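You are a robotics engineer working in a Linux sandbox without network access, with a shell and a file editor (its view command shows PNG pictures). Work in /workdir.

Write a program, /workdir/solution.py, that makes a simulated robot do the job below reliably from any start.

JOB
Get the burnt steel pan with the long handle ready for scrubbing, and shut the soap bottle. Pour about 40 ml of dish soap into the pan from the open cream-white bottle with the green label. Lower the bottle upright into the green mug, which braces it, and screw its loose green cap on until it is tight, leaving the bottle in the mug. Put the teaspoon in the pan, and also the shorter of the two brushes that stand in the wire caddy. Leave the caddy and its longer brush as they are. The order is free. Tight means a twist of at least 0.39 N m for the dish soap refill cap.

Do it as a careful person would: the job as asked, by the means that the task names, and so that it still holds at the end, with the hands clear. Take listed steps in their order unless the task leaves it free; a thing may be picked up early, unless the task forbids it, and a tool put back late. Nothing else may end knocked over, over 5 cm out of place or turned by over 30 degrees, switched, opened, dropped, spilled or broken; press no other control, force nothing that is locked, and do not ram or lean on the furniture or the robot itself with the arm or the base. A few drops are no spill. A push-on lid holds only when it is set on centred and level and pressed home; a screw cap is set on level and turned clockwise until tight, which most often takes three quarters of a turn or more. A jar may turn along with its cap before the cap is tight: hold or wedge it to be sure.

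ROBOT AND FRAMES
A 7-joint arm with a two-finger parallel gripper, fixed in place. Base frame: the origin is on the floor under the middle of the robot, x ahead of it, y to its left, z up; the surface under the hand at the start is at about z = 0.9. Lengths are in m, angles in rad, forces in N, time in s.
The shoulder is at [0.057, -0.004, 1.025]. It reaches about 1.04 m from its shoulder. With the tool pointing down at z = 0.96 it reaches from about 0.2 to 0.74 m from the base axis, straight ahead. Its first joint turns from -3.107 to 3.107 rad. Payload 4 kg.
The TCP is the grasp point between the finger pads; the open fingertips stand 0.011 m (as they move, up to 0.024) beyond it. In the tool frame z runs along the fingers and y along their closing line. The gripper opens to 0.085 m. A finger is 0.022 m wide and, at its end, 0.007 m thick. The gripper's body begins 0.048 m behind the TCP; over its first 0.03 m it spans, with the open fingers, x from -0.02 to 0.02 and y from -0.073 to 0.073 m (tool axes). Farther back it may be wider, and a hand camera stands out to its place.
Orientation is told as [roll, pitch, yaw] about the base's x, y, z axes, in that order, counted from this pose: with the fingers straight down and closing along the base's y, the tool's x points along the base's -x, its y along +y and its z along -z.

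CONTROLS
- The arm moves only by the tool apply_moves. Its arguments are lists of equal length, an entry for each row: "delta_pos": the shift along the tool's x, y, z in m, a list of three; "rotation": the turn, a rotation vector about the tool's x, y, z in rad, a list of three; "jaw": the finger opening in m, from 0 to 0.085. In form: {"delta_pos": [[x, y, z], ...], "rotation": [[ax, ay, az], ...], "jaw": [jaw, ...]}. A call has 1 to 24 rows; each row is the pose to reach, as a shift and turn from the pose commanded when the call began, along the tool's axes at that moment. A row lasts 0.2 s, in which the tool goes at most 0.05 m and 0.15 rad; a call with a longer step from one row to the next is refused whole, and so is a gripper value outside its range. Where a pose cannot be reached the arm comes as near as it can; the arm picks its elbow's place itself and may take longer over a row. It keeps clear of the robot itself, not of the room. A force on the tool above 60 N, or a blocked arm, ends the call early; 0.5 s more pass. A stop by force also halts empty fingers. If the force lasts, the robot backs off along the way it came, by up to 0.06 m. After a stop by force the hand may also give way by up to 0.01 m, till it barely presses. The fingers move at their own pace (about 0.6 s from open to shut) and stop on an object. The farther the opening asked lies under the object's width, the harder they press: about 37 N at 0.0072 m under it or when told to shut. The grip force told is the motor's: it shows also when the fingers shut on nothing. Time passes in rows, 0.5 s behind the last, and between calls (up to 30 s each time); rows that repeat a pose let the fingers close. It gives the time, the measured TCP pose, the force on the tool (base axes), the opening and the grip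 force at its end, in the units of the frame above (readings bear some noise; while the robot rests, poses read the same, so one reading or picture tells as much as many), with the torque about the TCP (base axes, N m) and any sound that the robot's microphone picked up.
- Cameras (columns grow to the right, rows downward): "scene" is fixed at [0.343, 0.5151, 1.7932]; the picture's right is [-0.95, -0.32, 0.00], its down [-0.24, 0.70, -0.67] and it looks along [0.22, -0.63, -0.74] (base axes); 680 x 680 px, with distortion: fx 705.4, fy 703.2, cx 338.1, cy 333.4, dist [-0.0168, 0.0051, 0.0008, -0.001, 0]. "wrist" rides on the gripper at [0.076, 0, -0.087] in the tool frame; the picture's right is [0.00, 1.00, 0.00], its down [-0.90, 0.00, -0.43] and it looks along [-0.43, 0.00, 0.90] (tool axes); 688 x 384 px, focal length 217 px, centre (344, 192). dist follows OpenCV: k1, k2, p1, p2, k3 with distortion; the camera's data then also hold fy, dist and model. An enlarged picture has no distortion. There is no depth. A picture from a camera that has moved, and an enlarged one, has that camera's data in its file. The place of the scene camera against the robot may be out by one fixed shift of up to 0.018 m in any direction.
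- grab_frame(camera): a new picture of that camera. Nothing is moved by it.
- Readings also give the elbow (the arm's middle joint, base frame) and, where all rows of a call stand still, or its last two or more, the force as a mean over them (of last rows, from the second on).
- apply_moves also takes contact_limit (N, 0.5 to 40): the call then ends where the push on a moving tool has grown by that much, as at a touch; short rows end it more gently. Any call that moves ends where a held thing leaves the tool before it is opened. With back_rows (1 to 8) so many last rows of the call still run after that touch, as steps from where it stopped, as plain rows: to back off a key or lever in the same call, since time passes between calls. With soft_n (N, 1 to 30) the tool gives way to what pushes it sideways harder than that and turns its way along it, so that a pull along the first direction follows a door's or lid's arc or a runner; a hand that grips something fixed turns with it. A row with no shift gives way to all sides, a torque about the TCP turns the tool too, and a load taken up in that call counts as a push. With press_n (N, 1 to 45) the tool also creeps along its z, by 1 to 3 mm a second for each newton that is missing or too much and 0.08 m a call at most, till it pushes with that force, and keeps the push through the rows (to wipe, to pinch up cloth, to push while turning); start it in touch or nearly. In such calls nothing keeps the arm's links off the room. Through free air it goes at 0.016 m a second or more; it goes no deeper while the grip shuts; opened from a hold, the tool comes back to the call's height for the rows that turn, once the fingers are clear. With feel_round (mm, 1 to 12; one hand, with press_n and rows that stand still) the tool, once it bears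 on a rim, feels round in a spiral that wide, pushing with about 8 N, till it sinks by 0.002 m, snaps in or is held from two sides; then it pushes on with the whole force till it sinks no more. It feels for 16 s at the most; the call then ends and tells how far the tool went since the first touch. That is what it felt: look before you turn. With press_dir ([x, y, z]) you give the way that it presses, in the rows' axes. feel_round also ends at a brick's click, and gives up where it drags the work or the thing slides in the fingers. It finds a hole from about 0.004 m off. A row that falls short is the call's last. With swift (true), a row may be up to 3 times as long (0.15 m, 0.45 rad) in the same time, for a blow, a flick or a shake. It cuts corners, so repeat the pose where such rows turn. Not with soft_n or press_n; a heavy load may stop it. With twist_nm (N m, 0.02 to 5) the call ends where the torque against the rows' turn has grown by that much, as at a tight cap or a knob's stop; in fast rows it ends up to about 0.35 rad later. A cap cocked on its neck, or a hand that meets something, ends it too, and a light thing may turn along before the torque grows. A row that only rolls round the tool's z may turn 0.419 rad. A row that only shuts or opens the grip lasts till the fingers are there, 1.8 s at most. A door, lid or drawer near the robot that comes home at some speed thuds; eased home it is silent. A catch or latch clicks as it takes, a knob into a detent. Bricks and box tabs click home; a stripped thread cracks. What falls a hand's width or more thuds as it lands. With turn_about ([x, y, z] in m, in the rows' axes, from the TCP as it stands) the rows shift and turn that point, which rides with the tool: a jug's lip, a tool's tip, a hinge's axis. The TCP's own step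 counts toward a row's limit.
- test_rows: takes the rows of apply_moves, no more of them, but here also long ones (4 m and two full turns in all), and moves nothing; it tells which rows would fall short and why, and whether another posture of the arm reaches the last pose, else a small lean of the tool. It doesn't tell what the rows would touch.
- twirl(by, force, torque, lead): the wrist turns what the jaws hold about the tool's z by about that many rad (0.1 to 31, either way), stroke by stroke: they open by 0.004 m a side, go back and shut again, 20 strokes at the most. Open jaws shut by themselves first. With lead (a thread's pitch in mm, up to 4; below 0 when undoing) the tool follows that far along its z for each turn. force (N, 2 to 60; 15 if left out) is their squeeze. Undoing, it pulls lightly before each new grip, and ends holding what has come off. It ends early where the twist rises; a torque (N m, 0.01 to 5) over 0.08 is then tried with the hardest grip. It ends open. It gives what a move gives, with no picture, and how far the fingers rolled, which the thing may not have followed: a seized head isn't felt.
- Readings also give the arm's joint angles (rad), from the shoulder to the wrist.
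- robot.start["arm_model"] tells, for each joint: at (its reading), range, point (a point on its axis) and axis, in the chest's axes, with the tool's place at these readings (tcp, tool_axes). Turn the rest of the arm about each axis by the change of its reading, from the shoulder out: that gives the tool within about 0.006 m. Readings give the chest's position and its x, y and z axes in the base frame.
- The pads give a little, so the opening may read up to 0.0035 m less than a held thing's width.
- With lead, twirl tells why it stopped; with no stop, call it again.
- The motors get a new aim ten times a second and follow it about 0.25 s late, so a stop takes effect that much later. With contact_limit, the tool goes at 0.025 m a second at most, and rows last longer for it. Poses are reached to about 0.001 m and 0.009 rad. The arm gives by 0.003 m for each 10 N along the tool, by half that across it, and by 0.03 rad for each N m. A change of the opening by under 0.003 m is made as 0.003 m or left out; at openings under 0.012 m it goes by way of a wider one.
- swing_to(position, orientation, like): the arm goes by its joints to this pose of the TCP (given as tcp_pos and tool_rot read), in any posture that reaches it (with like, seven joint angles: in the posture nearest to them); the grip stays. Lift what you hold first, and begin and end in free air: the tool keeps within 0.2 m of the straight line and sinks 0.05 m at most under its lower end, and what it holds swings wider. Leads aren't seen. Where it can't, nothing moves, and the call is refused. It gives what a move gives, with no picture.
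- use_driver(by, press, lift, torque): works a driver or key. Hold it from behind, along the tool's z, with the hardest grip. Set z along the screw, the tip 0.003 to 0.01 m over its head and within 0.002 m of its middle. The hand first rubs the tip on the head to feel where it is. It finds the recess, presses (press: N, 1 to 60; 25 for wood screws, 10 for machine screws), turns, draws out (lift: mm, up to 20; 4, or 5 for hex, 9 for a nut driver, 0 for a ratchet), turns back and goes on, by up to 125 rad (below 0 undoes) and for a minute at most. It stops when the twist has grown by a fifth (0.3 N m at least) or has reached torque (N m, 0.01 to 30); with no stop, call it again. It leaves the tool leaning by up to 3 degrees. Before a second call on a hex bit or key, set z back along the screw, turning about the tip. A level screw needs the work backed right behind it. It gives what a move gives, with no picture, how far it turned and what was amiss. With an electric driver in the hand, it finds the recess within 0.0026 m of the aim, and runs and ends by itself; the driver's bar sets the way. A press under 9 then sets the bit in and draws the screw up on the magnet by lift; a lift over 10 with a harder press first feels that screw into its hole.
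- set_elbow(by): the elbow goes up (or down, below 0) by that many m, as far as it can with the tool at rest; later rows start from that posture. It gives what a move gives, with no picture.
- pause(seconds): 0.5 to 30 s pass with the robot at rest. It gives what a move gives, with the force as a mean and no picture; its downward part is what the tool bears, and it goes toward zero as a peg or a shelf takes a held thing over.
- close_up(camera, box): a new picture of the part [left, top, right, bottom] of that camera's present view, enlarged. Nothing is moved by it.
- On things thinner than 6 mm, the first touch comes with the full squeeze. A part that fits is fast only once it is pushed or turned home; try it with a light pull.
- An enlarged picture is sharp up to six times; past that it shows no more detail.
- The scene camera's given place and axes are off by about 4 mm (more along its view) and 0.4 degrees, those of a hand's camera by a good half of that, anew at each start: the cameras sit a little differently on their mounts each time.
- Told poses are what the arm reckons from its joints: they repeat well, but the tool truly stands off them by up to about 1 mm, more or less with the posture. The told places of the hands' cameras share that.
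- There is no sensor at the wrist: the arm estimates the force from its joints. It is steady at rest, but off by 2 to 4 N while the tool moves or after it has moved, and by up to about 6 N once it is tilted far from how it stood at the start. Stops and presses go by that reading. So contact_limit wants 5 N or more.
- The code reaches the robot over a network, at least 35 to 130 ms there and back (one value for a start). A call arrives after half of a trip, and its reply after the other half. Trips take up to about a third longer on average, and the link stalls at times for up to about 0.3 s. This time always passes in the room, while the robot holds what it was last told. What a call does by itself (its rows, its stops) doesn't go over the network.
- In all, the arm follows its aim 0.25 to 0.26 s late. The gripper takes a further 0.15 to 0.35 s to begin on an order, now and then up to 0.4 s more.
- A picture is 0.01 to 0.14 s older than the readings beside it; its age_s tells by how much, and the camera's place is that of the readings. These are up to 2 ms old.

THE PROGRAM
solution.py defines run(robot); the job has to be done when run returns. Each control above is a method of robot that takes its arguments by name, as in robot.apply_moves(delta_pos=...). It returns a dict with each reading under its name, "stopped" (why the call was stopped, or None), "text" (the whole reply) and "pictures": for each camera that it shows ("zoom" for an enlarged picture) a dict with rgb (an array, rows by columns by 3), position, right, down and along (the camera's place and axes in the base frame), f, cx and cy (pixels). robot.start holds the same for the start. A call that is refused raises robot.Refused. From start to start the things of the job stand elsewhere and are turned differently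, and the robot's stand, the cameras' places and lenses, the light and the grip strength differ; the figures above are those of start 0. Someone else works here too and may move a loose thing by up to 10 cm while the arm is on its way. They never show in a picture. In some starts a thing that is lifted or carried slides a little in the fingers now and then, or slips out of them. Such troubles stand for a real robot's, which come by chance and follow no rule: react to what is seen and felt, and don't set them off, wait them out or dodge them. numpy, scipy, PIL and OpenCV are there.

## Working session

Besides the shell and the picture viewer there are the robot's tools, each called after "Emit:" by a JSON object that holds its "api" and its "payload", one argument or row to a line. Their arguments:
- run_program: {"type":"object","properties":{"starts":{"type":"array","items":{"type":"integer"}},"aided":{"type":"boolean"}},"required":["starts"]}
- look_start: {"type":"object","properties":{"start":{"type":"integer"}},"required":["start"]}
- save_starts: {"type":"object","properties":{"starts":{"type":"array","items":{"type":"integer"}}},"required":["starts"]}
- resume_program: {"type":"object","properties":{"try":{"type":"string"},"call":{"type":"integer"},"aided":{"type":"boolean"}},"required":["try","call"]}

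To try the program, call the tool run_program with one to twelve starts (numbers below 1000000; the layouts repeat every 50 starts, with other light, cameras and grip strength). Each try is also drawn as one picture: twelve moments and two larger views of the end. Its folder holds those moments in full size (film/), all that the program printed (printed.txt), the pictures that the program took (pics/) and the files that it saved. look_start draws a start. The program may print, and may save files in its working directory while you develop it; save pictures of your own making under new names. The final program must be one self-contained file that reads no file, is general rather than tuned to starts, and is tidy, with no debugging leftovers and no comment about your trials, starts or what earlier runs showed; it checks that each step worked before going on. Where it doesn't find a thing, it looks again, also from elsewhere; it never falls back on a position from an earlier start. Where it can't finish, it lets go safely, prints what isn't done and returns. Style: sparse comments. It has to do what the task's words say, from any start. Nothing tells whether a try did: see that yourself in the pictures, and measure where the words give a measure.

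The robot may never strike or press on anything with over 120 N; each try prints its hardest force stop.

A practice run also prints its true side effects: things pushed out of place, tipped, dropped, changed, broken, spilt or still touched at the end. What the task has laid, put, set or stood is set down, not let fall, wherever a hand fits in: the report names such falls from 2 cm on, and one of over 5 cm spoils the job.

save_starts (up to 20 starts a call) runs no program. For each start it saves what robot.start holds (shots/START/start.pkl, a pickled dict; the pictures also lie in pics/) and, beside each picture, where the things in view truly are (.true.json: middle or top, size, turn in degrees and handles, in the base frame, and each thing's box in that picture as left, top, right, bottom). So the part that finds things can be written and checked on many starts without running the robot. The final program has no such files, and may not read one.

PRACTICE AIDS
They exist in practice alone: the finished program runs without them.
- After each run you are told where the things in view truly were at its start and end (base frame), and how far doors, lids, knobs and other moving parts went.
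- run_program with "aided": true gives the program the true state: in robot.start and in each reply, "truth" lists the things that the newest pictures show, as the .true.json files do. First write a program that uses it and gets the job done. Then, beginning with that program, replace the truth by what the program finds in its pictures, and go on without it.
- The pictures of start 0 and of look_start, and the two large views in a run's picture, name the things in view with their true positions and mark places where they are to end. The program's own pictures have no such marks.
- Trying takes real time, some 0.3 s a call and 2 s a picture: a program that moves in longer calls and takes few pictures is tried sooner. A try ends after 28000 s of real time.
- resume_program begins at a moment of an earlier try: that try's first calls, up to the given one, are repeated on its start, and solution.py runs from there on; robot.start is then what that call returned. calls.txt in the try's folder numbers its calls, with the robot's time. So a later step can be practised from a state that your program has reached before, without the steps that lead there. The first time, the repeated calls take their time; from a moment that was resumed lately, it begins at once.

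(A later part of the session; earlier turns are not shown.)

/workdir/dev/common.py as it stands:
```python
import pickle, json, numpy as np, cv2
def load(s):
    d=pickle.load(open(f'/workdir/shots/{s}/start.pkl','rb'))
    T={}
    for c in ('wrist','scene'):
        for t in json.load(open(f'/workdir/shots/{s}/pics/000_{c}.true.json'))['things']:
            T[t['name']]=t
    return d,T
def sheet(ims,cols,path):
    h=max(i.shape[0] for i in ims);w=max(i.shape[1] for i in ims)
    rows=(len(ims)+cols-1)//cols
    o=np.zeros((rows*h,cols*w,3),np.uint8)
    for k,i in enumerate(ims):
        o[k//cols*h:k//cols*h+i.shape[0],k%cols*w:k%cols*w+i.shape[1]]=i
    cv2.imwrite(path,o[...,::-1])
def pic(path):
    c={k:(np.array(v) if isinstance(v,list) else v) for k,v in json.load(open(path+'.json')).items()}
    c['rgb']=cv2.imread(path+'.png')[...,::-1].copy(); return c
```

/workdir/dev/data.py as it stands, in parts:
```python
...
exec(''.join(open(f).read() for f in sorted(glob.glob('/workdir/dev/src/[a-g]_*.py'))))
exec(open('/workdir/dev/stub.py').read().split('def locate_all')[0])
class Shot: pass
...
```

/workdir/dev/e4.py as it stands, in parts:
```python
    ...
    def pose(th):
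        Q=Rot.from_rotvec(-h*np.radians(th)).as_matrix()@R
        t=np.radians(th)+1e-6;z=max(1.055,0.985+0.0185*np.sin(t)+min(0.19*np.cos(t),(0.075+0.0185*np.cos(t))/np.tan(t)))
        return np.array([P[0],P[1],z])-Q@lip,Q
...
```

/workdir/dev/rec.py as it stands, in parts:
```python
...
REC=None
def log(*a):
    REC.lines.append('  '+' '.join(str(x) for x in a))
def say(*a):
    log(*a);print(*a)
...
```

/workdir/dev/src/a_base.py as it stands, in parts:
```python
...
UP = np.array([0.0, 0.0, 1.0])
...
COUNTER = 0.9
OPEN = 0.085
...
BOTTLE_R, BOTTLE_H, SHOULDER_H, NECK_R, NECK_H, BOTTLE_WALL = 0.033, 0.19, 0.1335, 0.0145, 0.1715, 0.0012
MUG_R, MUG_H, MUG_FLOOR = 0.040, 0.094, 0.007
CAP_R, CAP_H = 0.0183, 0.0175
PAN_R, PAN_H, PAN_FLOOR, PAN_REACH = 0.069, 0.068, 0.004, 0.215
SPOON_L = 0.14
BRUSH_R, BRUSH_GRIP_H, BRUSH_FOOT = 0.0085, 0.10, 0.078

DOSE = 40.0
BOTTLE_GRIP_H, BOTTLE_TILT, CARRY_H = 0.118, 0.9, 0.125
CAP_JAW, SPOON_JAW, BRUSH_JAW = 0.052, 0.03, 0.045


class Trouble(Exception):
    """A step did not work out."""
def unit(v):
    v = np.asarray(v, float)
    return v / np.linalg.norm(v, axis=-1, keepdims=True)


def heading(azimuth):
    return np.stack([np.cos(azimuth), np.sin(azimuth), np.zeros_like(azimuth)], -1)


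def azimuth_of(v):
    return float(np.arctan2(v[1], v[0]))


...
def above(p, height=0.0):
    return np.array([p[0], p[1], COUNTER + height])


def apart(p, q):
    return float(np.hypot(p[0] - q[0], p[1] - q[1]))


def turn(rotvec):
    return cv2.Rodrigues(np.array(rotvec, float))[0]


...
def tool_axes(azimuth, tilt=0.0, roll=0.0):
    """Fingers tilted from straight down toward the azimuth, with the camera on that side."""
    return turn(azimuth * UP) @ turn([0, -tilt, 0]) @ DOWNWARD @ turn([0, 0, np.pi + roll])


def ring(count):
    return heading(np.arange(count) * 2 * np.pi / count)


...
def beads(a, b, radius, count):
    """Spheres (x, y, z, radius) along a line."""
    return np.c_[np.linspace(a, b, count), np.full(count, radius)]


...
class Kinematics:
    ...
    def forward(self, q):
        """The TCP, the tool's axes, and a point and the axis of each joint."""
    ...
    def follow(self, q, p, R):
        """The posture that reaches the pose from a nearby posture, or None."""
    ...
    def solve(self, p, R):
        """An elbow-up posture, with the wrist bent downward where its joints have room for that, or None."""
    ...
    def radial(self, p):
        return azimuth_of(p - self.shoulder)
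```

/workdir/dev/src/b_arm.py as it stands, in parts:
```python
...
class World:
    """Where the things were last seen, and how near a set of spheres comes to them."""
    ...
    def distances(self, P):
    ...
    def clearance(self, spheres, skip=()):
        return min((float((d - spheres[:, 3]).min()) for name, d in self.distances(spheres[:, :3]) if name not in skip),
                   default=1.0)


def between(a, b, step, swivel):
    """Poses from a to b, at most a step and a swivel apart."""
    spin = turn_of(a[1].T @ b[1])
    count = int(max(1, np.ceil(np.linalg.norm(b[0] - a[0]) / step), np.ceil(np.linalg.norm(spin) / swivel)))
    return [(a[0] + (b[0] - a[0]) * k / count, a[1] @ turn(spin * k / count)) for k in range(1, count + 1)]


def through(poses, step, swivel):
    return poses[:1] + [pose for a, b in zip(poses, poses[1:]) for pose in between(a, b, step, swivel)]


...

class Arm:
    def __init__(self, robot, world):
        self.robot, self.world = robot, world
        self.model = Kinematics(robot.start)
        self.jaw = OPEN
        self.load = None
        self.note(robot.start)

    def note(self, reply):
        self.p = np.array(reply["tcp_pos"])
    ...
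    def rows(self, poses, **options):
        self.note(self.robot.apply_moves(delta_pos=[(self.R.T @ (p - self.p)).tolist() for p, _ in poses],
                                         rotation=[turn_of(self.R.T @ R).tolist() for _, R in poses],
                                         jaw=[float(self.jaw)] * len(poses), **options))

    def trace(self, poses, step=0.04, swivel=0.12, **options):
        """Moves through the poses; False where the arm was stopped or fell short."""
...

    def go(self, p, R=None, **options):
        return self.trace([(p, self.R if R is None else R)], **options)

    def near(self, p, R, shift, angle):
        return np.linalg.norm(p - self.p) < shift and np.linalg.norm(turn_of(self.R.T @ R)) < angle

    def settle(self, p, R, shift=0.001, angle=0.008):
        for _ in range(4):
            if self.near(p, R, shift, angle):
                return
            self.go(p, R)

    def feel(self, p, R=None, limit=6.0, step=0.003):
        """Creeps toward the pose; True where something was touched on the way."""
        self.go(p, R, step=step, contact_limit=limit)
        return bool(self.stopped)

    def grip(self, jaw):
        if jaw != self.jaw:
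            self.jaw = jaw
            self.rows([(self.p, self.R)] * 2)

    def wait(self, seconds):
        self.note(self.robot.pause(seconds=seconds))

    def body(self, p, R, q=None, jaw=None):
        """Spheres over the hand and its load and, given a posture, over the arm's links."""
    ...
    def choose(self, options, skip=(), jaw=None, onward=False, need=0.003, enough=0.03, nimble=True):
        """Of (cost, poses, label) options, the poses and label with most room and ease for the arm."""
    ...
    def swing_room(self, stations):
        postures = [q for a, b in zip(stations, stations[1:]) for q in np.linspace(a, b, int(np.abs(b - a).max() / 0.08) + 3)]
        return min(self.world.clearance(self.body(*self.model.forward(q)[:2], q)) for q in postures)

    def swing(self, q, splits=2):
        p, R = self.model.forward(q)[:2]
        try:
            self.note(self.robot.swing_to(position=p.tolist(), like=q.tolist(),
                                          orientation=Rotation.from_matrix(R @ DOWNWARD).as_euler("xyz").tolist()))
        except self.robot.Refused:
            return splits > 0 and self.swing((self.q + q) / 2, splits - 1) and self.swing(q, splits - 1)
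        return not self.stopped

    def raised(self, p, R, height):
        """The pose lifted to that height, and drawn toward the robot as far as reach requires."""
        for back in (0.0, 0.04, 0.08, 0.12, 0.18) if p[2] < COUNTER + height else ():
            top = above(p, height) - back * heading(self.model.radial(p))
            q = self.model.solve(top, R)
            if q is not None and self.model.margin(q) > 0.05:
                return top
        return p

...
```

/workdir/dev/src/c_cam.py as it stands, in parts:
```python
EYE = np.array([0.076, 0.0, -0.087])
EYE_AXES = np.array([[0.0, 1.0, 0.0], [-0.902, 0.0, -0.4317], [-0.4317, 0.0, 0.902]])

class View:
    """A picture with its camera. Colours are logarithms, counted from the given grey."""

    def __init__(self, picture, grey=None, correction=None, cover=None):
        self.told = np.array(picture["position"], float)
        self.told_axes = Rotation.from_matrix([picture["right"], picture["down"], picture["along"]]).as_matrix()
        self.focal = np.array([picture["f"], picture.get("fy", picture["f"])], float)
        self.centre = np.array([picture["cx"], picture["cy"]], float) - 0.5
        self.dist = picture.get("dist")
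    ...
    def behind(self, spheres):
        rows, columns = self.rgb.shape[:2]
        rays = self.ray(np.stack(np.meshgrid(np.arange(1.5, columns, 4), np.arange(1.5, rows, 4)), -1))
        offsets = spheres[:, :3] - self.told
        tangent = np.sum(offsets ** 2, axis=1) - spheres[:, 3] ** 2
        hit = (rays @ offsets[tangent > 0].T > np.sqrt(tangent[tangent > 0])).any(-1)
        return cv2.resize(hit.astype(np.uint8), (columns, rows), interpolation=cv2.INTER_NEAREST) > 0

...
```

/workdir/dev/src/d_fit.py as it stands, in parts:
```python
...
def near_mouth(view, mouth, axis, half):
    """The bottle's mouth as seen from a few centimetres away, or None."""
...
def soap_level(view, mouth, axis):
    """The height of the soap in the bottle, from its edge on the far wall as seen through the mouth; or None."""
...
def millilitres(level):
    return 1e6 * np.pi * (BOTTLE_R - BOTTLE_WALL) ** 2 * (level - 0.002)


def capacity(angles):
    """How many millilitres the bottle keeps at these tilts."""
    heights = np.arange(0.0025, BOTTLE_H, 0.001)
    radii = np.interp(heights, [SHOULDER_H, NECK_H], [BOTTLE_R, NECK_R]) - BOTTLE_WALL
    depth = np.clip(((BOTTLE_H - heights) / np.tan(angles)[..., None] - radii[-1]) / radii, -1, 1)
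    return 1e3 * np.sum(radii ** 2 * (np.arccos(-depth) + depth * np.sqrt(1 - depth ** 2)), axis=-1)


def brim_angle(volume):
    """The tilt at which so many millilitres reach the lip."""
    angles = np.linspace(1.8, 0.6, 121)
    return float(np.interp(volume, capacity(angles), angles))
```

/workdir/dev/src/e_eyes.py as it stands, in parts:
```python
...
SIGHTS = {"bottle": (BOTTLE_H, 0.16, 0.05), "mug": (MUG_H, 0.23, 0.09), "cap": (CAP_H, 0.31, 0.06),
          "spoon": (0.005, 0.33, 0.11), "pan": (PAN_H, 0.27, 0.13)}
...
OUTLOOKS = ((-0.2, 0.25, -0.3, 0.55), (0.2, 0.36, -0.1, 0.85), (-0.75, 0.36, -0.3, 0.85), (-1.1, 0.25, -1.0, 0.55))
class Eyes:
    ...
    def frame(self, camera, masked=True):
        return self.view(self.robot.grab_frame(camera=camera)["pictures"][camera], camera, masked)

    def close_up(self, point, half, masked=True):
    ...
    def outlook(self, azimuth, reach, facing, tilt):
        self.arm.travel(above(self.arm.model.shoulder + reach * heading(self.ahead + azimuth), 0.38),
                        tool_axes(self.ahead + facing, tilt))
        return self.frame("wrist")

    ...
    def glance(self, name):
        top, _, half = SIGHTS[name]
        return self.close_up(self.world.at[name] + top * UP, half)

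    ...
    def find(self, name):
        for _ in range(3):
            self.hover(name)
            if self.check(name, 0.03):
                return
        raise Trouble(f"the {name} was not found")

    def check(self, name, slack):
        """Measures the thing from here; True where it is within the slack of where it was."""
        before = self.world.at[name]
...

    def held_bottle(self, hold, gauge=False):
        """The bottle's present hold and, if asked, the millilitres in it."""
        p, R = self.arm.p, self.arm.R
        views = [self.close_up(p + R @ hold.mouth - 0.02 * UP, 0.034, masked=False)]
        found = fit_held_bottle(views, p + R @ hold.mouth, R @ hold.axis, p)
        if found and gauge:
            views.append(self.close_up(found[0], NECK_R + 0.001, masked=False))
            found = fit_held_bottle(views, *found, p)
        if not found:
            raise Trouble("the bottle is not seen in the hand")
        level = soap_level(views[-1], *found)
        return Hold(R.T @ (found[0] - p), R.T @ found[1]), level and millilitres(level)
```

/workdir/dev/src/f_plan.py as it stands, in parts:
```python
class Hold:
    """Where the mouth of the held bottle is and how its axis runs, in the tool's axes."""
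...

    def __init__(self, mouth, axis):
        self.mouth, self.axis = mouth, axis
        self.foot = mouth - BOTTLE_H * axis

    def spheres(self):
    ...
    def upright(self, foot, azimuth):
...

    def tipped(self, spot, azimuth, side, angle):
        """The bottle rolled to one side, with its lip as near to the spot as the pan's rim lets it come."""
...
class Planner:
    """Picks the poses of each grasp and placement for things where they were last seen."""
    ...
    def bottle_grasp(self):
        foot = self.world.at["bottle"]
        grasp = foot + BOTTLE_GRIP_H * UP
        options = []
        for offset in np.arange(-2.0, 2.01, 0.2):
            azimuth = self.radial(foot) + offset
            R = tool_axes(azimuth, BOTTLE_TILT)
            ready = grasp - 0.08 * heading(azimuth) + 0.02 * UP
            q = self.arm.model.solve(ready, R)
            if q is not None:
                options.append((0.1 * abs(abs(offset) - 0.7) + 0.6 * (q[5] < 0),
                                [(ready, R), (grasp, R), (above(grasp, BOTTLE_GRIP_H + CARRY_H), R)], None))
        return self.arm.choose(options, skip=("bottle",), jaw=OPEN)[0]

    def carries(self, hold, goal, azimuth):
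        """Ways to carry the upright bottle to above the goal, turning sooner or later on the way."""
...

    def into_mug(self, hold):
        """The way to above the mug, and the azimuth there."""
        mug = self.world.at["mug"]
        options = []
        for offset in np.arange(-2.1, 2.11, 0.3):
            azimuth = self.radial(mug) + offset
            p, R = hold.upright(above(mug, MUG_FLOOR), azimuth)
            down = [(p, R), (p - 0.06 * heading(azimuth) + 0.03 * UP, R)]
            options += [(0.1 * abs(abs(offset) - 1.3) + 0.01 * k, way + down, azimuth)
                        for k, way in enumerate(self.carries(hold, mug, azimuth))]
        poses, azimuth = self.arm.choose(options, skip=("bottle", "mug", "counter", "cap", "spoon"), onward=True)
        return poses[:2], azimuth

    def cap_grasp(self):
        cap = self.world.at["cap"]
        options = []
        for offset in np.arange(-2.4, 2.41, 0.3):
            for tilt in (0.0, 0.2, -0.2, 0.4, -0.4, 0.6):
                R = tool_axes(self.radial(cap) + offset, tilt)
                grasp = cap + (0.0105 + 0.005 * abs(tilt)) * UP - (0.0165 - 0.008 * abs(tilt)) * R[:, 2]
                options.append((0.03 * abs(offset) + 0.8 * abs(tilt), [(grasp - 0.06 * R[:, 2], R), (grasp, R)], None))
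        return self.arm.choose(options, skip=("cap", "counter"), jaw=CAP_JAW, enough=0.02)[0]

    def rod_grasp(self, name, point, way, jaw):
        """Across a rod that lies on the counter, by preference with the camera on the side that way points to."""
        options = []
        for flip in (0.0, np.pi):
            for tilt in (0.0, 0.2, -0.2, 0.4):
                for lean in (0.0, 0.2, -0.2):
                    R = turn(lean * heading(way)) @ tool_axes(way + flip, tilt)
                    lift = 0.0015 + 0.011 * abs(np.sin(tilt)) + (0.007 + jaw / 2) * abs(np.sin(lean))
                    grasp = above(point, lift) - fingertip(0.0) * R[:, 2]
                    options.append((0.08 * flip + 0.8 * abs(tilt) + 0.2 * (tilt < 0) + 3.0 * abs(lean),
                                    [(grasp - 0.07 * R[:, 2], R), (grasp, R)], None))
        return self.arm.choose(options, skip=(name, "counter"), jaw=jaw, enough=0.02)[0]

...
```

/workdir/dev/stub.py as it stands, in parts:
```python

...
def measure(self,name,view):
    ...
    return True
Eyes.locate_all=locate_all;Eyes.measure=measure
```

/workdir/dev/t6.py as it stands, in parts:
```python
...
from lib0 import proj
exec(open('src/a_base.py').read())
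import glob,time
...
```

```bash
cd /workdir/dev; cat tplan.py | head -30; python - <<'E'
s=open('src/b_arm.py').read()
a=s.index('    def raised(')
s=s[:a]+'''    def raised(self, p, R, q, height):
        """The pose lifted to that height, leant and drawn back as far as reach requires, and its posture."""
        out, side = heading(self.model.radial(p) + np.array([0, np.pi / 2]))
        need = min(0.02, self.room([(p, R)], q=q)[0] - 0.003)
        for lean, back in LIFTS if p[2] < COUNTER + height else ():
            top = above(p, height) - back * out, turn(-lean * side) @ R
            room, postures = self.room(between((p, R), top, 0.05, 0.2), q=q)
            if postures is not None and room > need:
                return top, postures[-1]
        return (p, R), q

    def travel(self, p, R):
        """Goes through free air to the pose, over whatever is in the way."""
        goal = self.model.solve(p, R)
        if goal is None:
            raise Trouble("a pose is out of reach")
        routes = []
        for height in (0.0, 0.16, 0.24, 0.30, 0.36):
            (first, a), (second, b) = self.raised(self.p, self.R, self.q, height), self.raised(p, R, goal, height)
            room, postures = self.room(between(first, second, 0.04, 0.12), q=a)
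            if room > 0 and np.abs(np.diff([a, *postures, b], axis=0)).max() < 0.4:
                routes.append((min(room, 0.035) + 0.002, [first, second], []))
            stations = self.stations(a, b)
            routes.append((min(self.swing_room([a] + stations), 0.035), [first], stations))
            if max(route[0] for route in routes) >= 0.035:
                break
        room, poses, stations = max(routes, key=lambda route: route[0])
        if room < 0.004:
            raise Trouble("no free way was found")
        if not self.near(*poses[-1], 0.003, 0.015):
            self.move(poses)
        for q in stations:
            if not self.swing(q) and (self.stopped or not self.go(*self.model.forward(q)[:2])):
                raise Trouble("the arm was stopped on its way")
        if not self.near(p, R, 0.003, 0.015):
            self.move([(p, R)], step=0.03)
'''
s=s.replace('''    def go(self, p, R=None''','''    def move(self, poses, **options):
        if not self.trace(poses, **options):
            raise Trouble("the arm was stopped on its way" if self.stopped else "the arm did not get to its pose")

    def go(self, p, R=None''')
s=s.replace('''        except self.robot.Refused:
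            return''','''        except self.robot.Refused:
            self.stopped = None
            return''')
s=s.replace('''class Arm:
''','''LIFTS = ((0, 0), (0, 0.04), (0.3, 0), (0.3, 0.05), (0, 0.1), (0.6, 0), (0.6, 0.06), (0.3, 0.12), (0, 0.18))


class Arm:
''')
open('src/b_arm.py','w').write(s)

s=open('src/a_base.py').read()
s=s.replace('''DOSE = 40.0
''','''# The soap runs at RUNNINESS times the cube of what stands over the lip (ml and s); FILM stays on the bottle's wall.
DOSE, FILM, RUNNINESS = 40.0, 1.0, 1.5e-5
''')
open('src/a_base.py','w').write(s)

s=open('src/e_eyes.py').read()
a=s.index('    def held_bottle')
s=s[:a]+'''    def in_sight(self, points, p, R):
        """The share of the points that the hand's camera would see from a pose."""
        eye, spheres = p + R @ EYE, self.arm.body(p, R)
        right, down, along = EYE_AXES @ R.T @ (points - eye).T
        reach = 0.95 * along / self.lens["f"]
        framed = (np.abs(right) < reach * self.lens["cx"]) & (np.abs(down) < reach * self.lens["cy"])
        return np.mean(framed & ~blocked(eye, unit(points - eye), spheres))

    def held_mouth(self, guess):
        """The mouth of the bottle in the tool's axes, and the picture of it."""
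        p, R = self.arm.p, self.arm.R
        for half in (0.006, 0.018):
            view = self.close_up(p + R @ guess, NECK_R + half, masked=False)
            mouth = near_mouth(view, p + R @ guess, UP, half)
            if mouth is not None:
                return R.T @ (mouth - p), view
        raise Trouble("the bottle is not seen in the hand")
'''
open('src/e_eyes.py','w').write(s)

s=open('src/c_cam.py').read()
old=s[s.index("        offsets = spheres[:, :3] - self.told"):s.index("        return cv2.resize(hit")]
s=s.replace(old,"        hit = blocked(self.told, rays, spheres)\n")
s=s.replace('''class View:''','''def blocked(eye, rays, spheres):
    offsets = spheres[:, :3] - eye
    tangent = np.sum(offsets ** 2, axis=1) - spheres[:, 3] ** 2
    return (rays @ offsets[tangent > 0].T > np.sqrt(tangent[tangent > 0])).any(-1)


class View:''')
open('src/c_cam.py','w').write(s)

s=open('src/f_plan.py').read()
s=s.replace('''    def __init__(self, mouth, axis):
        self.mouth, self.axis = mouth, axis
        self.foot = mouth - BOTTLE_H * axis
''','''    def __init__(self, seen, axis):
        self.seen, self.mouth, self.axis = seen, seen * [1, 0, 1], unit(axis * [1, 0, 1])
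        self.foot = self.mouth - BOTTLE_H * self.axis

    def slid(self, seen):
        """The hold after the bottle has sunk and swung about its centre of weight."""
        shift = seen - self.seen
        return Hold(seen, 0.11 * self.axis + shift - (shift @ self.axis) * self.axis)
''')
s=s.replace('''        return self.arm.choose(options, skip=("bottle",), jaw=OPEN)[0]''','''        braced = apart(foot, self.world.at["mug"]) < MUG_R
        return self.arm.choose(options, skip=("bottle", "mug") if braced else ("bottle",), jaw=OPEN)[0][:2]''')
a=s.index('    def into_mug');b=s.index('    def cap_grasp')
s=s[:a]+'''    def stand(self, hold, place):
        """The way to above the place where the bottle is to stand, and the azimuth there."""
        options = []
        for offset in np.arange(-2.1, 2.11, 0.3):
            azimuth = self.radial(place) + offset
            p, R = hold.upright(place, azimuth)
            down = [(p, R), (p - 0.07 * heading(azimuth) + 0.035 * UP, R)]
            options += [(0.1 * abs(abs(offset) - 1.3) + 0.01 * k, way + down, azimuth)
                        for k, way in enumerate(self.carries(hold, place, azimuth))]
        poses, azimuth = self.arm.choose(options, skip=("bottle", "mug", "counter", "cap", "spoon"), onward=True)
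        return poses[:2], azimuth

'''+s[b:]
s=s.replace('''    def rod_grasp(''','''    def over_neck(self, level, point, jaw):
        """The tool's axes from which a point of the tool can be turned clockwise on the bottle's mouth."""
        mouth = self.world.at["bottle"] + BOTTLE_H * UP
        options = []
        for offset in np.arange(-3.0, 3.01, 0.3):
            start = self.radial(mouth) + offset - azimuth_of(level[:, 0])
            turns = [turn(UP * (start - angle)) @ level for angle in np.linspace(0, STROKE, 6)]
            poses = [(mouth + 0.055 * UP - turns[0] @ point, turns[0])] + [(mouth - R @ point, R) for R in turns]
            options.append((0.1 * abs(offset - STROKE / 2), poses, turns[0]))
        return self.arm.choose(options, skip=("bottle",), jaw=jaw)[1]

    def rod_grasp(''')
open('src/f_plan.py','w').write(s)
s=open('src/a_base.py').read()
s=s.replace('''CAP_JAW, SPOON_JAW, BRUSH_JAW = 0.052, 0.03, 0.045
''','''CAP_JAW, SPOON_JAW, BRUSH_JAW = 0.052, 0.03, 0.045
STROKE = 2.8
''')
open('src/a_base.py','w').write(s)
E
cat > src/g_job.py <<'E'


class Job:
    def __init__(self, robot):
        self.world = World()
        self.arm = Arm(robot, self.world)
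        self.eyes = Eyes(robot, self.arm, self.world)
        self.plan = Planner(self.arm, self.world)
        self.held = self.source = self.hold = self.full = None
        self.poured, self.eagerness = 0.0, 6.0

    def close_in(self, name, ready, grasp, stages):
        """Goes from the ready pose to the grasp, as long as the thing is seen to stay where it was."""
        arm, world = self.arm, self.world
        planned = world.at[name]
        for share in np.arange(1, stages + 1) / stages:
            if not self.eyes.check(name, 0.007):
                return False
            p = ready[0] + share * (grasp[0] - ready[0]) + (world.at[name] - planned) * [1, 1, 0]
            if arm.feel(p, grasp[1], limit=12.0, step=0.005):
                return False
        arm.settle(p, grasp[1])
        return self.eyes.check(name, 0.007)

    def take(self, name, plan, jaw, width, stages=1):
        arm = self.arm
        for _ in range(4):
            arm.grip(OPEN)
            self.eyes.find(name)
            ready, grasp = plan()
            arm.grip(jaw)
            arm.travel(*ready)
            if self.close_in(name, ready, grasp, stages):
                arm.grip(0.0)
                if abs(arm.width - width) < 0.004:
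                    self.held, self.source = name, self.world.at[name]
                    return
                arm.grip(jaw)
            arm.go(*ready, step=0.02)
        raise Trouble(f"the {name} could not be gripped")

    def lift(self, poses, step=0.015):
        width = self.arm.width
        if not self.arm.trace(poses, step=step) or self.arm.width < width - 0.004:
            raise Trouble(f"the {self.held} did not come up with the hand")
        self.world.at.pop(self.held, None)

    def release(self, jaw):
        self.arm.grip(jaw)
        self.held = self.arm.load = None

    def take_bottle(self):
        """Grips the standing bottle and reads how much has been poured from it."""
        self.take("bottle", self.plan.bottle_grasp, OPEN, 2 * BOTTLE_R, stages=3)
        seen, view = self.eyes.held_mouth((BOTTLE_H - BOTTLE_GRIP_H) * Hold.SQUARE)
        self.hold = Hold(seen, self.arm.R.T @ UP)
        self.arm.load = self.hold.spheres()
        volume = self.gauge(seen, view)
        if volume is None:
            raise Trouble("the soap in the bottle is not seen")
        self.full = self.full or volume
        self.poured = self.full - volume
        say("standing", round(volume, 1), round(self.poured, 1))

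    def gauge(self, seen, view):
        level = soap_level(view, self.arm.p + self.arm.R @ seen, self.arm.R @ self.hold.axis)
        return level and millilitres(level)

    def regard_bottle(self):
        """Whether the bottle has kept its place in the fingers, and the millilitres in it."""
        seen, view = self.eyes.held_mouth(self.hold.seen)
        steady = np.linalg.norm(seen - self.hold.seen) < 0.002
        log("held", (1000 * (seen - self.hold.seen)).round(1))
        if not steady:
            self.hold = self.hold.slid(seen)
            self.arm.load = self.hold.spheres()
        return steady, self.gauge(seen, view)

    def carry(self, poses, name, radius):
        """Carries the bottle along the poses; False where a last look on the way shows that the goal has moved."""
        arm, world = self.arm, self.world
        path = through([(arm.p, arm.R)] + poses, 0.025, 0.09)
        planned = world.at[name]
        rim = planned + SIGHTS[name][0] * UP + radius * ring(16)
        shares = np.array([self.eyes.in_sight(rim, *pose) for pose in path])
        last = np.flatnonzero(shares >= min(0.7, shares.max()))[-1]
        arm.move(path[:last + 1])
        if self.eyes.moved(name):
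            return False
        arm.move(path[last:])
        return True

    def tip(self, stance, wanted):
        """Holds the bottle over its brim for as long as the wanted millilitres need; gives the excess and the time."""
        arm, volume = self.arm, self.full - self.poured
        excess = optimize.brentq(lambda x: outflow(x, 3.9) - wanted, 1, 300)
        angle = brim_angle(volume - excess + self.eagerness)
        arm.move([self.hold.tipped(*stance, brim_angle(volume) - short) for short in (0.15, 0.06, 0.0)])
        arm.go(*self.hold.tipped(*stance, angle))
        excess = volume - capacity(np.arccos((arm.R @ self.hold.axis)[2]))
        seconds = 0.9 + 0.2 * np.arange(20)
        count = int(np.abs(outflow(excess + self.eagerness, seconds) - wanted).argmin())
        arm.rows([(arm.p, arm.R)] * count + [self.hold.tipped(*stance, angle - 0.1 * k) for k in range(1, 6)])
        self.poured += outflow(excess + self.eagerness, seconds[count])
        arm.move([self.hold.tipped(*stance, a) for a in np.linspace(angle - 0.5, 0, 11)])
        arm.wait(1.0)
        return excess, seconds[count]

    def lacking(self):
        rest = DOSE + FILM - self.poured
        return rest if rest > 3.5 else 0.0

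    def pour(self):
        """Pours dose by dose; False where the reading is in doubt or the bottle needs a new grip."""
        first = self.hold
        for _ in range(7):
            if not self.lacking():
                return True
            poured = self.poured
            brim = brim_angle(self.full - poured)
            way, stance = self.plan.pour(self.hold, brim + 0.12)
            self.arm.move(way, step=0.025, swivel=0.09)
            before = self.regard_bottle()[1]
            if np.linalg.norm(self.hold.seen - first.seen) > 0.015:
                break
            if not self.carry([self.hold.tipped(*stance, a) for a in np.linspace(0, brim - 0.25, 15)], "pan", PAN_R):
                self.arm.move([way[-1]], step=0.025, swivel=0.09)
                continue
            excess, seconds = self.tip(stance, min(self.lacking(), 34.0))
            steady, after = self.regard_bottle()
            say("dose", stance[2], round(excess), round(seconds, 1), round(self.poured - poured), before and round(before, 1), after and round(after, 1), steady)
            if not (steady and before and after):
                break
            self.poured = poured + before - after
            self.eagerness = optimize.brentq(lambda x: outflow(x, seconds) - max(before - after, 2.0), 1, 500) - excess
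        return False

    def lower_bottle(self, place, azimuth):
        """Lowers the bottle till it stands, trying round about where it meets the mug's rim, and lets go."""
        arm = self.arm
        for ahead, aside in ((0, 0), (1, 0), (-1, 0), (0, 1), (0, -1), (2, 0), (-2, 0)):
            self.regard_bottle()
            spot = place + 0.004 * turn(azimuth * UP) @ [ahead, aside, 0]
            over = self.hold.upright(above(spot, MUG_H + 0.01), azimuth)
            arm.settle(*over)
            arm.feel(*self.hold.upright(above(spot, -0.004), azimuth), limit=7.0, step=0.005)
            log("foot", (arm.p + arm.R @ self.hold.foot).round(4), arm.stopped)
            if (arm.p + arm.R @ self.hold.foot)[2] < COUNTER + 0.03:
                return self.leave_bottle(np.r_[spot[:2], place[2]])
            arm.go(*over, step=0.01)
        raise Trouble("the bottle does not go down")

    def leave_bottle(self, foot):
        arm = self.arm
        self.release(OPEN)
        self.world.at["bottle"] = foot
        arm.go(arm.p - 0.07 * heading(azimuth_of(arm.R[:, 2])) + 0.035 * UP, step=0.02)

    def stand_in_mug(self):
        for _ in range(3):
            place = above(self.world.at["mug"], MUG_FLOOR)
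            way, azimuth = self.plan.stand(self.hold, place)
            if self.carry(way, "mug", MUG_R):
                return self.lower_bottle(place, azimuth)
        raise Trouble("the mug does not stay in its place")

    def soap(self):
        for _ in range(6):
            self.eyes.find("pan")
            self.take_bottle()
            sure = True
            if self.lacking() or apart(self.source, self.world.at["mug"]) > 0.01:
                self.lift([(above(self.arm.p, BOTTLE_GRIP_H + CARRY_H), self.arm.R)])
                sure = self.pour()
                self.stand_in_mug()
            else:
                self.leave_bottle(self.source)
            if not self.eyes.bottle_in_mug():
                self.eyes.find("mug")
            elif sure:
                return
        raise Trouble("the dose could not be measured out")

    def spin(self, centre, angle, pace, **options):
        """Turns the hand clockwise about an upright axis."""
        arm = self.arm
        count = int(np.ceil(angle / pace))
        turns = [turn(-UP * angle * k / count) for k in range(1, count + 1)]
        arm.rows([(centre + T @ (arm.p - centre), T @ arm.R) for T in turns], **options)

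    def set_cap(self):
        arm, world = self.arm, self.world
        self.eyes.find("bottle")
        self.take("cap", self.plan.cap_grasp, CAP_JAW, 2 * CAP_R)
        level, under = arm.R, arm.R.T @ (world.at["cap"] - arm.p) * [1, 0, 1]
        under = self.eyes.held_cap(under)
        self.lift([(arm.p - 0.05 * arm.R[:, 2], arm.R)])
        arm.load = np.array([[*(under + level.T @ UP * CAP_H / 2), CAP_R + 0.002]])
        R = self.plan.over_neck(level, under, CAP_JAW)
        for _ in range(4):
            arm.travel(world.at["bottle"] + (BOTTLE_H + 0.055) * UP - R @ under, R)
            if not self.eyes.check("bottle", 0.007):
                continue
            mouth = world.at["bottle"] + BOTTLE_H * UP
            arm.move([(mouth + 0.012 * UP - R @ under, R)], step=0.02)
            under = self.eyes.held_cap(under)
            arm.settle(mouth + 0.005 * UP - R @ under, R)
            arm.feel(mouth - 0.018 * UP - R @ under, R, step=0.002)
            say("cap on", (1000 * (arm.p + arm.R @ under - mouth)).round(1), bool(arm.stopped))
            if (arm.p + arm.R @ under - mouth)[2] < -0.005:
                break
            arm.go(arm.p + 0.05 * UP, step=0.02)
        else:
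            raise Trouble("the cap does not go on the neck")
        self.spin(mouth, STROKE, 0.2, press_n=15, press_dir=(-arm.R.T @ UP).tolist())
        self.release(CAP_JAW)
        arm.go(arm.p + 0.045 * UP)

    def tighten(self):
        """Turns the cap under the fingertips, whose push also keeps the bottle from turning in the mug."""
        arm, world = self.arm, self.world
        R = self.plan.over_neck(tool_axes(0.0), np.array([0.0, 0.0, 0.03]), CAP_JAW)
        for _ in range(5):
            arm.travel(world.at["bottle"] + (BOTTLE_H + 0.076) * UP, R)
            if not self.eyes.cap_on_bottle():
                raise Trouble("the cap is not on the bottle")
            top = world.at["bottle"] + (BOTTLE_H + 0.006) * UP
            arm.grip(0.024)
            arm.settle(top + 0.031 * UP, R)
            arm.feel(top + 0.015 * UP, R, step=0.002)
            arm.rows([(arm.p, arm.R)] * 8, press_n=45)
            twists, heights, tight = [], [], False
            while len(twists) < 20 and not tight:
                self.spin(top, STROKE / 20, 0.05, press_n=45)
                twists.append(arm.torque[2])
                heights.append(arm.p[2])
                log("twist", arm.torque[2], arm.force.round(1), (arm.p - top).round(4))
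                tight = len(twists) > 3 and min(twists[-4:]) > 0.33
            arm.go(arm.p + 0.045 * UP, step=0.01) or arm.go(top + 0.07 * UP)
            if tight:
                say("twists", np.round(twists[-7:], 2))
                return
        raise Trouble("the cap does not get tight")

    def lay(self, end, along, slope, aside, jaw):
        arm = self.arm
        for _ in range(3):
            (over, R), (p, _) = self.plan.lay(end, along, slope, aside, jaw)
            arm.travel(over, R)
            if not self.eyes.moved("pan"):
                break
        arm.move([(p + 0.025 * UP, R)], step=0.02)
        arm.feel(p - 0.003 * UP, R, limit=5.0)
        log("laid", (arm.p - p).round(4), arm.stopped, arm.width)
        self.release(jaw)
        arm.go(arm.p - 0.09 * arm.R[:, 2], step=0.015)
        arm.grip(OPEN)
        self.eyes.find("pan")

    def spoon(self):
        arm, world = self.arm, self.world

        def grasp():
            way = world.facing["spoon"] + np.pi
            return self.plan.rod_grasp("spoon", world.at["spoon"] + 0.01 * heading(way), way, SPOON_JAW)

        self.take("spoon", grasp, SPOON_JAW, 0.007)
        middle, along = arm.R.T @ (above(self.source, 0.005) - arm.p), arm.R.T @ heading(world.facing["spoon"])
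        along = unit(along * [1, 0, 1]) * np.sign(along[0])
        end = middle * [1, 0, 1] - SPOON_L / 2 * along
        self.lift([(arm.p + 0.05 * UP, arm.R)])
        arm.load = beads(end + 0.01 * along, end + 0.10 * along, 0.008, 8)
        self.lay(end, along, 0.6, -0.022, 0.022)

    def brush(self):
        arm, world = self.arm, self.world
        facing = azimuth_of(world.inward)
        for offset, back, height, tilt in ((0.5, 0.2, 0.25, 1.35), (0.0, 0.17, 0.18, 1.5)):
            R = tool_axes(facing + offset, tilt)
            arm.travel(above(world.at["caddy"], height) - back * heading(facing + offset) - R @ EYE, R)
            self.eyes.measure("caddy", self.eyes.close_up(above(world.at["caddy"], 0.15), 0.1))
        handle = above(world.at["caddy"], BRUSH_GRIP_H)
        axis = unit(turn(facing * UP) @ [-0.03, 0.078, 1.0])
        R = tool_axes(facing, 1.5, -0.075)
        p = handle - 0.007 * R[:, 2]
        arm.grip(BRUSH_JAW)
        arm.move([(p - 0.07 * R[:, 2], R)])
        self.eyes.measure("caddy", self.eyes.close_up(handle, 0.05))
        arm.feel(p, R, limit=10.0, step=0.005)
        arm.settle(p, R)
        arm.grip(0.024)
        arm.grip(0.0)
        self.held = "brush"
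        self.lift([(p + 0.03 * axis, R), (p + 0.066 * axis - 0.006 * world.inward, turn(-0.06 * heading(facing + np.pi / 2)) @ R)], step=0.005)
        self.eyes.frame("wrist")
        arm.move([(arm.p - 0.12 * world.inward + 0.04 * UP, arm.R)], step=0.02)
        along = R.T @ axis
        end = np.array([0, 0, 0.007 + BRUSH_R * 0.8]) - BRUSH_FOOT * along
        arm.load = np.vstack([beads([0, 0, 0.007] - 0.07 * along, [0, 0, 0.007] + 0.02 * along, BRUSH_R, 8), [[0.055, 0, 0, 0.026]]])
        self.lay(end, along, 0.5, 0.01, 0.035)

    def let_go(self):
        arm = self.arm
        if self.held and arm.width < 0.003:
            self.world.at[self.held] = above(arm.p)
            self.release(OPEN)
        self.eyes.frame("wrist")
        self.eyes.frame("scene")


def run(robot):
    job = Job(robot)
    for step in (job.eyes.survey, job.eyes.calibrate, job.soap, job.set_cap, job.tighten, job.spoon, job.brush):
        for _ in range(2):
            try:
                step()
                break
            except Trouble as trouble:
                say("TROUBLE", step.__name__, trouble, job.arm.stopped)
                job.let_go()
                if job.held:
                    return
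E
cat >> src/d_fit.py <<'E'


def outflow(excess, seconds):
    return excess - (excess ** -2.0 + 2 * RUNNINESS * seconds) ** -0.5
E
python - <<'E'
s=open('/workdir/dev/stub.py').read()
s=s[:s.index('Eyes.locate_all=')]+'''def moved(self,name):
    b=self.world.at[name];self.glance(name);self.frame('scene');self.measure(name,None)
    return apart(b,self.world.at[name])>0.006
def bottle_in_mug(self):
    self.close_up(self.world.at['bottle']+0.1*UP,0.12);self.measure('bottle',None);self.measure('mug',None)
    return apart(self.world.at['bottle'],self.world.at['mug'])<0.01
def held_cap(self,under):
    a=self.arm;self.close_up(a.p+a.R@under+CAP_H*UP,0.03,False)
    return a.R.T@(np.array(REC.T['cap']['centre'])-0.009*UP-a.p)*[1,0,1]
def cap_on_bottle(self):
    self.close_up(self.world.at['bottle']+0.196*UP,0.04);self.measure('bottle',None);return REC.T['cap']['centre'][2]>1.05
for f in (locate_all,measure,moved,bottle_in_mug,held_cap,cap_on_bottle): setattr(Eyes,f.__name__,f)
'''
open('/workdir/dev/stub.py','w').write(s)
E
```

```text
import sys,time
from common import *
exec(''.join(open('src/'+f).read() for f in ('a_base.py','b_arm.py','c_cam.py','f_plan.py')))
def setup(s,rng=None):
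    d,T=load(s)
    class Rb: start=d
    W=World();a=Arm(Rb,W)
    g=lambda n:np.array(T[n]['centre']);y=lambda n:np.radians(T[n]['yaw'])
    br=g('coconut fibre pot brush');n=y('coconut fibre pot brush')-np.radians(130)
    W.inward=heading(n);left=np.cross(UP,W.inward)
    W.at=dict(bottle=above(g('dish soap refill bottle')),mug=above(g('used mug')-0.019*heading(y('used mug'))),pan=above(g('burnt milk pan')-0.075*heading(y('burnt milk pan'))),spoon=above(g('used teaspoon')),caddy=above(br+0.01*W.inward-0.006*left),cap=above(br-0.283*W.inward-0.285*left))
    W.facing=dict(mug=y('used mug'),pan=y('burnt milk pan'),spoon=y('used teaspoon'))
    return W,a
def goto(a,poses,skip,jaw=None,onward=True):
    path=through([(a.p,a.R)]*onward+poses,0.04,0.12)[onward:]
    r,Q=a.room(path,skip,jaw,a.q if onward else None)
    if Q is None: return 'LOST'
    a.q=Q[-1];a.p,a.R=poses[-1]
    return '%3d/%.2f/%.2f'%(r*1000,min(a.model.margin(q) for q in Q),np.abs(Q[:,5]).min())
if __name__=='__main__':
  for s in eval(sys.argv[1]):
    W,a=setup(s);P=Planner(a,W);o=[];t=time.time()
    try:
        g=P.bottle_grasp();o+=['g %.1f'%wrap(azimuth_of(g[0][1][:,2])-P.radial(g[1][0])),goto(a,g,('bottle',),OPEN,False)]
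        H=Hold(0.072*Hold.SQUARE,Hold.SQUARE);a.load=H.spheres();a.width=0.065
        w,(sp,az,sd)=P.pour(H,1.62);o+=['| p %.1f %d %.2f'%(wrap(az-P.radial(W.at['pan'])),sd,sp[2]),goto(a,w,('bottle',))]
        roll=[H.tipped(sp,az,sd,x) for x in np.linspace(0,1.62,12)];o+=[goto(a,roll+roll[::-1]+w[-1:],('bottle',))]
        w,az=P.into_mug(H);o+=['| m %.1f'%wrap(az-P.radial(W.at['mug'])),goto(a,w,('bottle',))]
        a.load=None;W.at['bottle']=above(W.at['mug'],MUG_FLOOR)
        g=P.cap_grasp();o+=['| c %.1f'%np.arccos(-g[0][1][2,2]+-1e-9),goto(a,g,('cap','counter'),CAP_JAW,False)]
```

```bash
cd /workdir/dev; cat > fake.py <<'E'
import sys,time,glob,traceback
from common import *
exec(''.join(open(f).read() for f in sorted(glob.glob('src/[a-g]_*.py'))))
from tplan import setup as _s
log=say=lambda *a:None
def one(s,shake=0):
    W0,a0=_s(s%50);Rb=a0.robot;J=Job(Rb);a=J.arm;W=J.world;W.at,W.facing,W.inward=dict(W0.at),W0.facing,W0.inward;E=J.eyes
    note=''
    if s>=50:
        rng=np.random.default_rng(s);n=['bottle','cap','spoon','mug','pan'][s//50%5];old=W.at.pop(n);r=dict(bottle=.033,cap=.02,spoon=.04,mug=.045,pan=.07)[n]
        for _ in range(200):
            p=old+rng.uniform(0.04,0.1)*heading(rng.uniform(0,6.3))
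            if W.clearance(np.array([[*(p+0.02*UP),r]]),('counter',))>0.01 and (p-W0.at['cap'])@np.cross(UP,W.inward)<0.05 and (p-W0.at['caddy'])@W.inward>-0.56: break
        else: p=old
        W.at[n]=p;note=n+str((p-old)[:2].round(2))
    S=dict(t=0,short=0,V=290.)
    def swing(q,splits=2): S['t']+=1+np.abs(q-a.q).max()*2;a.q=q;a.p,a.R=a.model.forward(q)[:2];return True
    def rows(poses,**k):
        S['t']+=0.5+0.2*len(poses)
        a.width=a.jaw or dict(bottle=.065,cap=.036,spoon=.007,brush=.016,caddy=.016)[S['name']]
        for p,R in poses:
            q=a.model.follow(a.q,p,R)
            if q is None: S['short']+=1;return
            a.q=q;a.p,a.R=a.model.forward(q)[:2]
        a.torque=np.array([0,0,0.5]) if k.get('press_n')==45 and (a.q[6]-S.setdefault('q7',a.q[6]))**2>4 else np.zeros(3)
    a.swing=swing;a.rows=rows;a.wait=lambda t:None
    E.ahead=a.model.radial(W.at['pan'])+0.4
    for f in ('frame','close_up'): setattr(E,f,lambda *a,**k:None)
    def check(name,*x,**k): S['name']=name;return True
    E.check=E.measure=check;E.moved=lambda n:False;E.bottle_in_mug=E.cap_on_bottle=lambda:True;E.held_cap=lambda u,*a:u;E.held_mouth=lambda g:(g,None)
    J.gauge=lambda *x:290-J.poured
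    exec(open('fake_more.py').read(),dict(globals(),**locals()))
    o=[]
    def survey():
        for ol in OUTLOOKS: E.outlook(*ol)
    for st in [survey]+[getattr(E,n,None) or getattr(J,n) for n in 'calibrate soap set_cap tighten spoon brush'.split()]:
        t=time.time();t0=S['t']
        try: st();o.append('%d/%.0f'%(S['t']-t0,time.time()-t))
        except Trouble as e: o.append('[%s %s %s]'%(st.__name__,e,'/'.join(f.name for f in traceback.extract_tb(e.__traceback__)[2:])));a.load=None
    return ' '.join([str(s),note,*o,'short %d'%S['short'] if S['short'] else ''])
if __name__=='__main__':
    from multiprocessing import Pool
    for l in Pool(2).imap(one,eval(sys.argv[1])):
        if len(sys.argv)<3 or '[' in l.split(' ',2)[2].split('] ',1)[-1] or 'short' in l or ' [' in l: print(l,flush=True)
E
touch fake_more.py; export OMP_NUM_THREADS=1; time python fake.py "range(50)"
```

```text
0  16/0 11/0 60/3 31/1 33/1 28/1 35/1 
1  17/0 12/0 61/5 30/1 33/1 32/1 37/2 
2  16/0 8/0 61/5 27/1 33/1 26/1 37/1 
3  16/0 10/0 60/3 32/1 33/1 25/1 [brush no free way was found lay/travel] 
4  17/0 11/0 59/3 31/1 33/1 26/1 35/2 
5  17/0 12/0 59/3 32/1 33/1 29/1 41/1 
6  17/0 12/0 61/4 30/1 33/1 27/1 35/1 
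7  17/0 12/0 59/3 30/1 33/1 23/0 37/1 
8  16/0 10/0 58/3 30/1 33/1 24/1 35/1 
9  16/0 11/0 60/3 31/1 33/1 29/1 37/1 
10  17/0 9/0 61/3 27/2 33/3 31/1 37/2 
11  17/0 12/0 60/3 32/1 33/1 26/1 39/1 
12  17/0 9/0 59/8 26/3 33/2 26/2 34/4 
13  17/1 10/1 59/7 30/1 33/1 24/1 37/2 
14  15/2 9/0 60/6 26/1 33/1 [spoon there is no room for the hand lay/lay/choose] 41/2 
15  16/0 11/0 60/7 31/1 33/1 30/2 39/1 
16  17/0 10/0 59/7 31/2 33/2 26/2 40/2 
17  16/1 11/1 60/6 37/4 34/1 [spoon there is no room for the hand lay/lay/choose] 42/2 
18  16/0 12/0 59/5 32/1 33/1 30/1 37/2 
19  17/0 9/0 59/5 25/1 33/1 26/1 [brush no free way was found lay/travel] 
20  16/0 11/0 58/3 34/1 33/1 31/1 41/2 
21  17/0 10/0 61/4 31/1 33/1 25/1 35/1 
22  16/0 12/0 60/4 32/1 33/1 31/1 40/2 
23  17/0 10/0 59/3 31/1 33/1 27/1 35/1 
24  17/0 10/0 60/3 31/1 33/1 33/1 37/2 
25  16/0 10/0 61/4 31/2 33/2 35/2 34/2 
26  15/0 9/0 59/5 30/1 33/2 26/2 37/2 
27  15/0 10/0 60/6 31/1 33/1 31/1 41/2 
28  17/0 10/0 59/6 30/1 33/1 31/2 41/2 
29  16/0 11/0 59/5 34/2 33/1 27/1 41/2 
30  16/0 9/0 60/6 26/1 33/1 24/1 37/2 
31  15/1 9/0 59/5 26/1 33/1 29/2 41/2 
32  17/1 9/1 61/5 26/2 33/1 31/1 36/1 
33  16/0 8/0 61/5 26/1 33/1 29/1 [brush no free way was found lay/travel] 
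34  17/0 9/0 58/4 25/1 33/1 32/1 35/1 
35  15/0 9/0 60/5 26/1 33/1 26/1 39/1 
36  17/0 11/0 59/5 31/1 33/1 24/1 38/2 
37  16/1 12/0 62/7 30/2 33/1 25/1 41/1 
38  16/0 9/0 59/5 26/1 33/1 34/2 34/2 
39  16/0 11/0 60/5 31/1 33/1 29/1 [brush no free way was found lay/travel] 
40  16/0 9/0 59/5 31/1 33/1 [spoon there is no room for the hand lay/lay/choose] 45/1 
41  17/0 9/0 60/4 26/1 33/2 31/1 34/2 
42  16/0 11/1 58/5 35/1 33/1 26/1 41/2 
43  16/0 10/0 60/4 31/1 33/1 30/1 34/1 
44  16/0 11/0 60/4 31/1 33/1 [spoon there is no room for the hand lay/lay/choose] 46/1 
45  16/0 9/0 60/3 26/1 33/1 32/1 34/1 
46  16/0 9/0 60/3 30/1 33/1 25/1 [brush no free way was found lay/travel] 
47  15/0 9/0 60/3 31/1 33/1 25/1 41/1 
48  17/0 11/0 59/3 31/1 33/1 32/1 38/1 
49  15/0 11/0 60/3 32/1 33/1 29/1 35/1 
real	4m6.297s
user	7m26.772s
sys	0m0.415s
```

```bash
cd /workdir/dev; cat > dbg.py <<'E'
import fake,sys
from fake import *
def near(a,p,R,q=None,jaw=None):
    S=a.body(p,R,q,jaw);r=[((d-S[:,3]).min().round(3),n,int((d-S[:,3]).argmin())) for n,d in a.world.distances(S[:,:3])];return [(float(x),y,z) for x,y,z in sorted(r)[:2]]
t0=Arm.travel;c0=Arm.choose
def travel(a,p,R):
    try: t0(a,p,R)
    except Trouble:
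        print('from',a.p.round(2),a.q.round(1),near(a,a.p,a.R,a.q),'to',p.round(2),a.model.solve(p,R).round(1),near(a,p,R,a.model.solve(p,R)),a.world.at['bottle'].round(2));raise
def choose(a,options,skip=(),jaw=None,**k):
    try: return c0(a,options,skip,jaw,**k)
    except Trouble:
        for c,P,_ in sorted(options,key=lambda o:o[0])[:12:4]:
            q=a.model.solve(*P[-1]);print(P[-1][0].round(3),np.arccos(-P[-1][1][2,2]).round(2),q is not None and q.round(2),a.model.solve(*P[0]) is not None,near(a,*P[-1],q,jaw))
        raise
Arm.travel=travel;Arm.choose=choose
for s in eval(sys.argv[1]): print(one(s))
E
python dbg.py "[3,19,33,14,17]"
```

```text
from [0.64 0.23 1.11] [ 0.7  0.5 -0.   2.1 -0.8 -1.2  0.4] [(0.068, 'caddy', 32), (0.069, 'caddy', 40)] to [ 0.83 -0.05  1.06] [-0.2  0.9 -0.   0.5 -0.5  1.3  0.9] [(0.009, 'wall', 40), (0.032, 'pan', 32)] [ 0.26 -0.25  0.91]
3  16/0 10/0 60/3 32/1 33/1 25/1 [brush no free way was found lay/travel/travel] 
from [0.64 0.23 1.11] [ 0.7  0.5 -0.   2.1 -0.8 -1.2  0.4] [(0.068, 'caddy', 32), (0.069, 'caddy', 40)] to [ 0.83 -0.17  1.06] [-0.1  0.9 -0.   0.5  0.4  1.3 -0.8] [(0.006, 'wall', 40), (0.032, 'pan', 32)] [ 0.35 -0.24  0.91]
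19  17/0 9/0 59/3 25/0 33/1 26/1 [brush no free way was found lay/travel/travel] 
from [0.64 0.23 1.11] [ 0.7  0.5 -0.   2.1 -0.8 -1.2  0.4] [(0.068, 'caddy', 32), (0.069, 'caddy', 40)] to [ 0.83 -0.01  1.06] [-0.2  0.8 -0.   0.7 -0.4  1.2  0.8] [(0.005, 'wall', 40), (0.032, 'pan', 32)] [ 0.31 -0.38  0.91]
33  16/0 8/0 61/3 26/1 33/1 29/1 [brush no free way was found lay/travel/travel] 
[ 0.821 -0.246  0.955] 0.6 [-0.32  0.87 -0.    0.97 -0.03  0.7   0.06] True [(-0.001, 'pan', 26), (0.002, 'counter', 32)]
[ 0.828 -0.248  0.955] 0.6 [-0.4   0.93 -0.    0.86 -0.32  0.82  0.57] True [(-0.001, 'pan', 26), (0.002, 'counter', 32)]
[ 0.835 -0.248  0.955] 0.6 [-0.46  1.05 -0.    0.59 -0.46  1.09  0.91] True [(-0.001, 'pan', 26), (0.002, 'counter', 32)]
14  15/0 9/0 60/3 26/1 33/1 [spoon there is no room for the hand lay/lay/choose/choose] 41/1 
[ 0.792 -0.183  0.955] 0.6 [-0.26  0.76 -0.    1.21 -0.04  0.58  0.07] True [(-0.001, 'pan', 26), (0.002, 'counter', 32)]
[ 0.798 -0.185  0.955] 0.6 [-0.34  0.8  -0.    1.12 -0.37  0.7   0.65] True [(-0.001, 'pan', 26), (0.002, 'counter', 32)]
[ 0.805 -0.184  0.955] 0.6 [-0.41  0.9  -0.    0.92 -0.52  0.94  1.02] True [(-0.001, 'pan', 26), (0.001, 'pan', 26)]
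17  16/0 11/0 60/3 37/2 34/0 [spoon there is no room for the hand lay/lay/choose/choose] 42/1 
```

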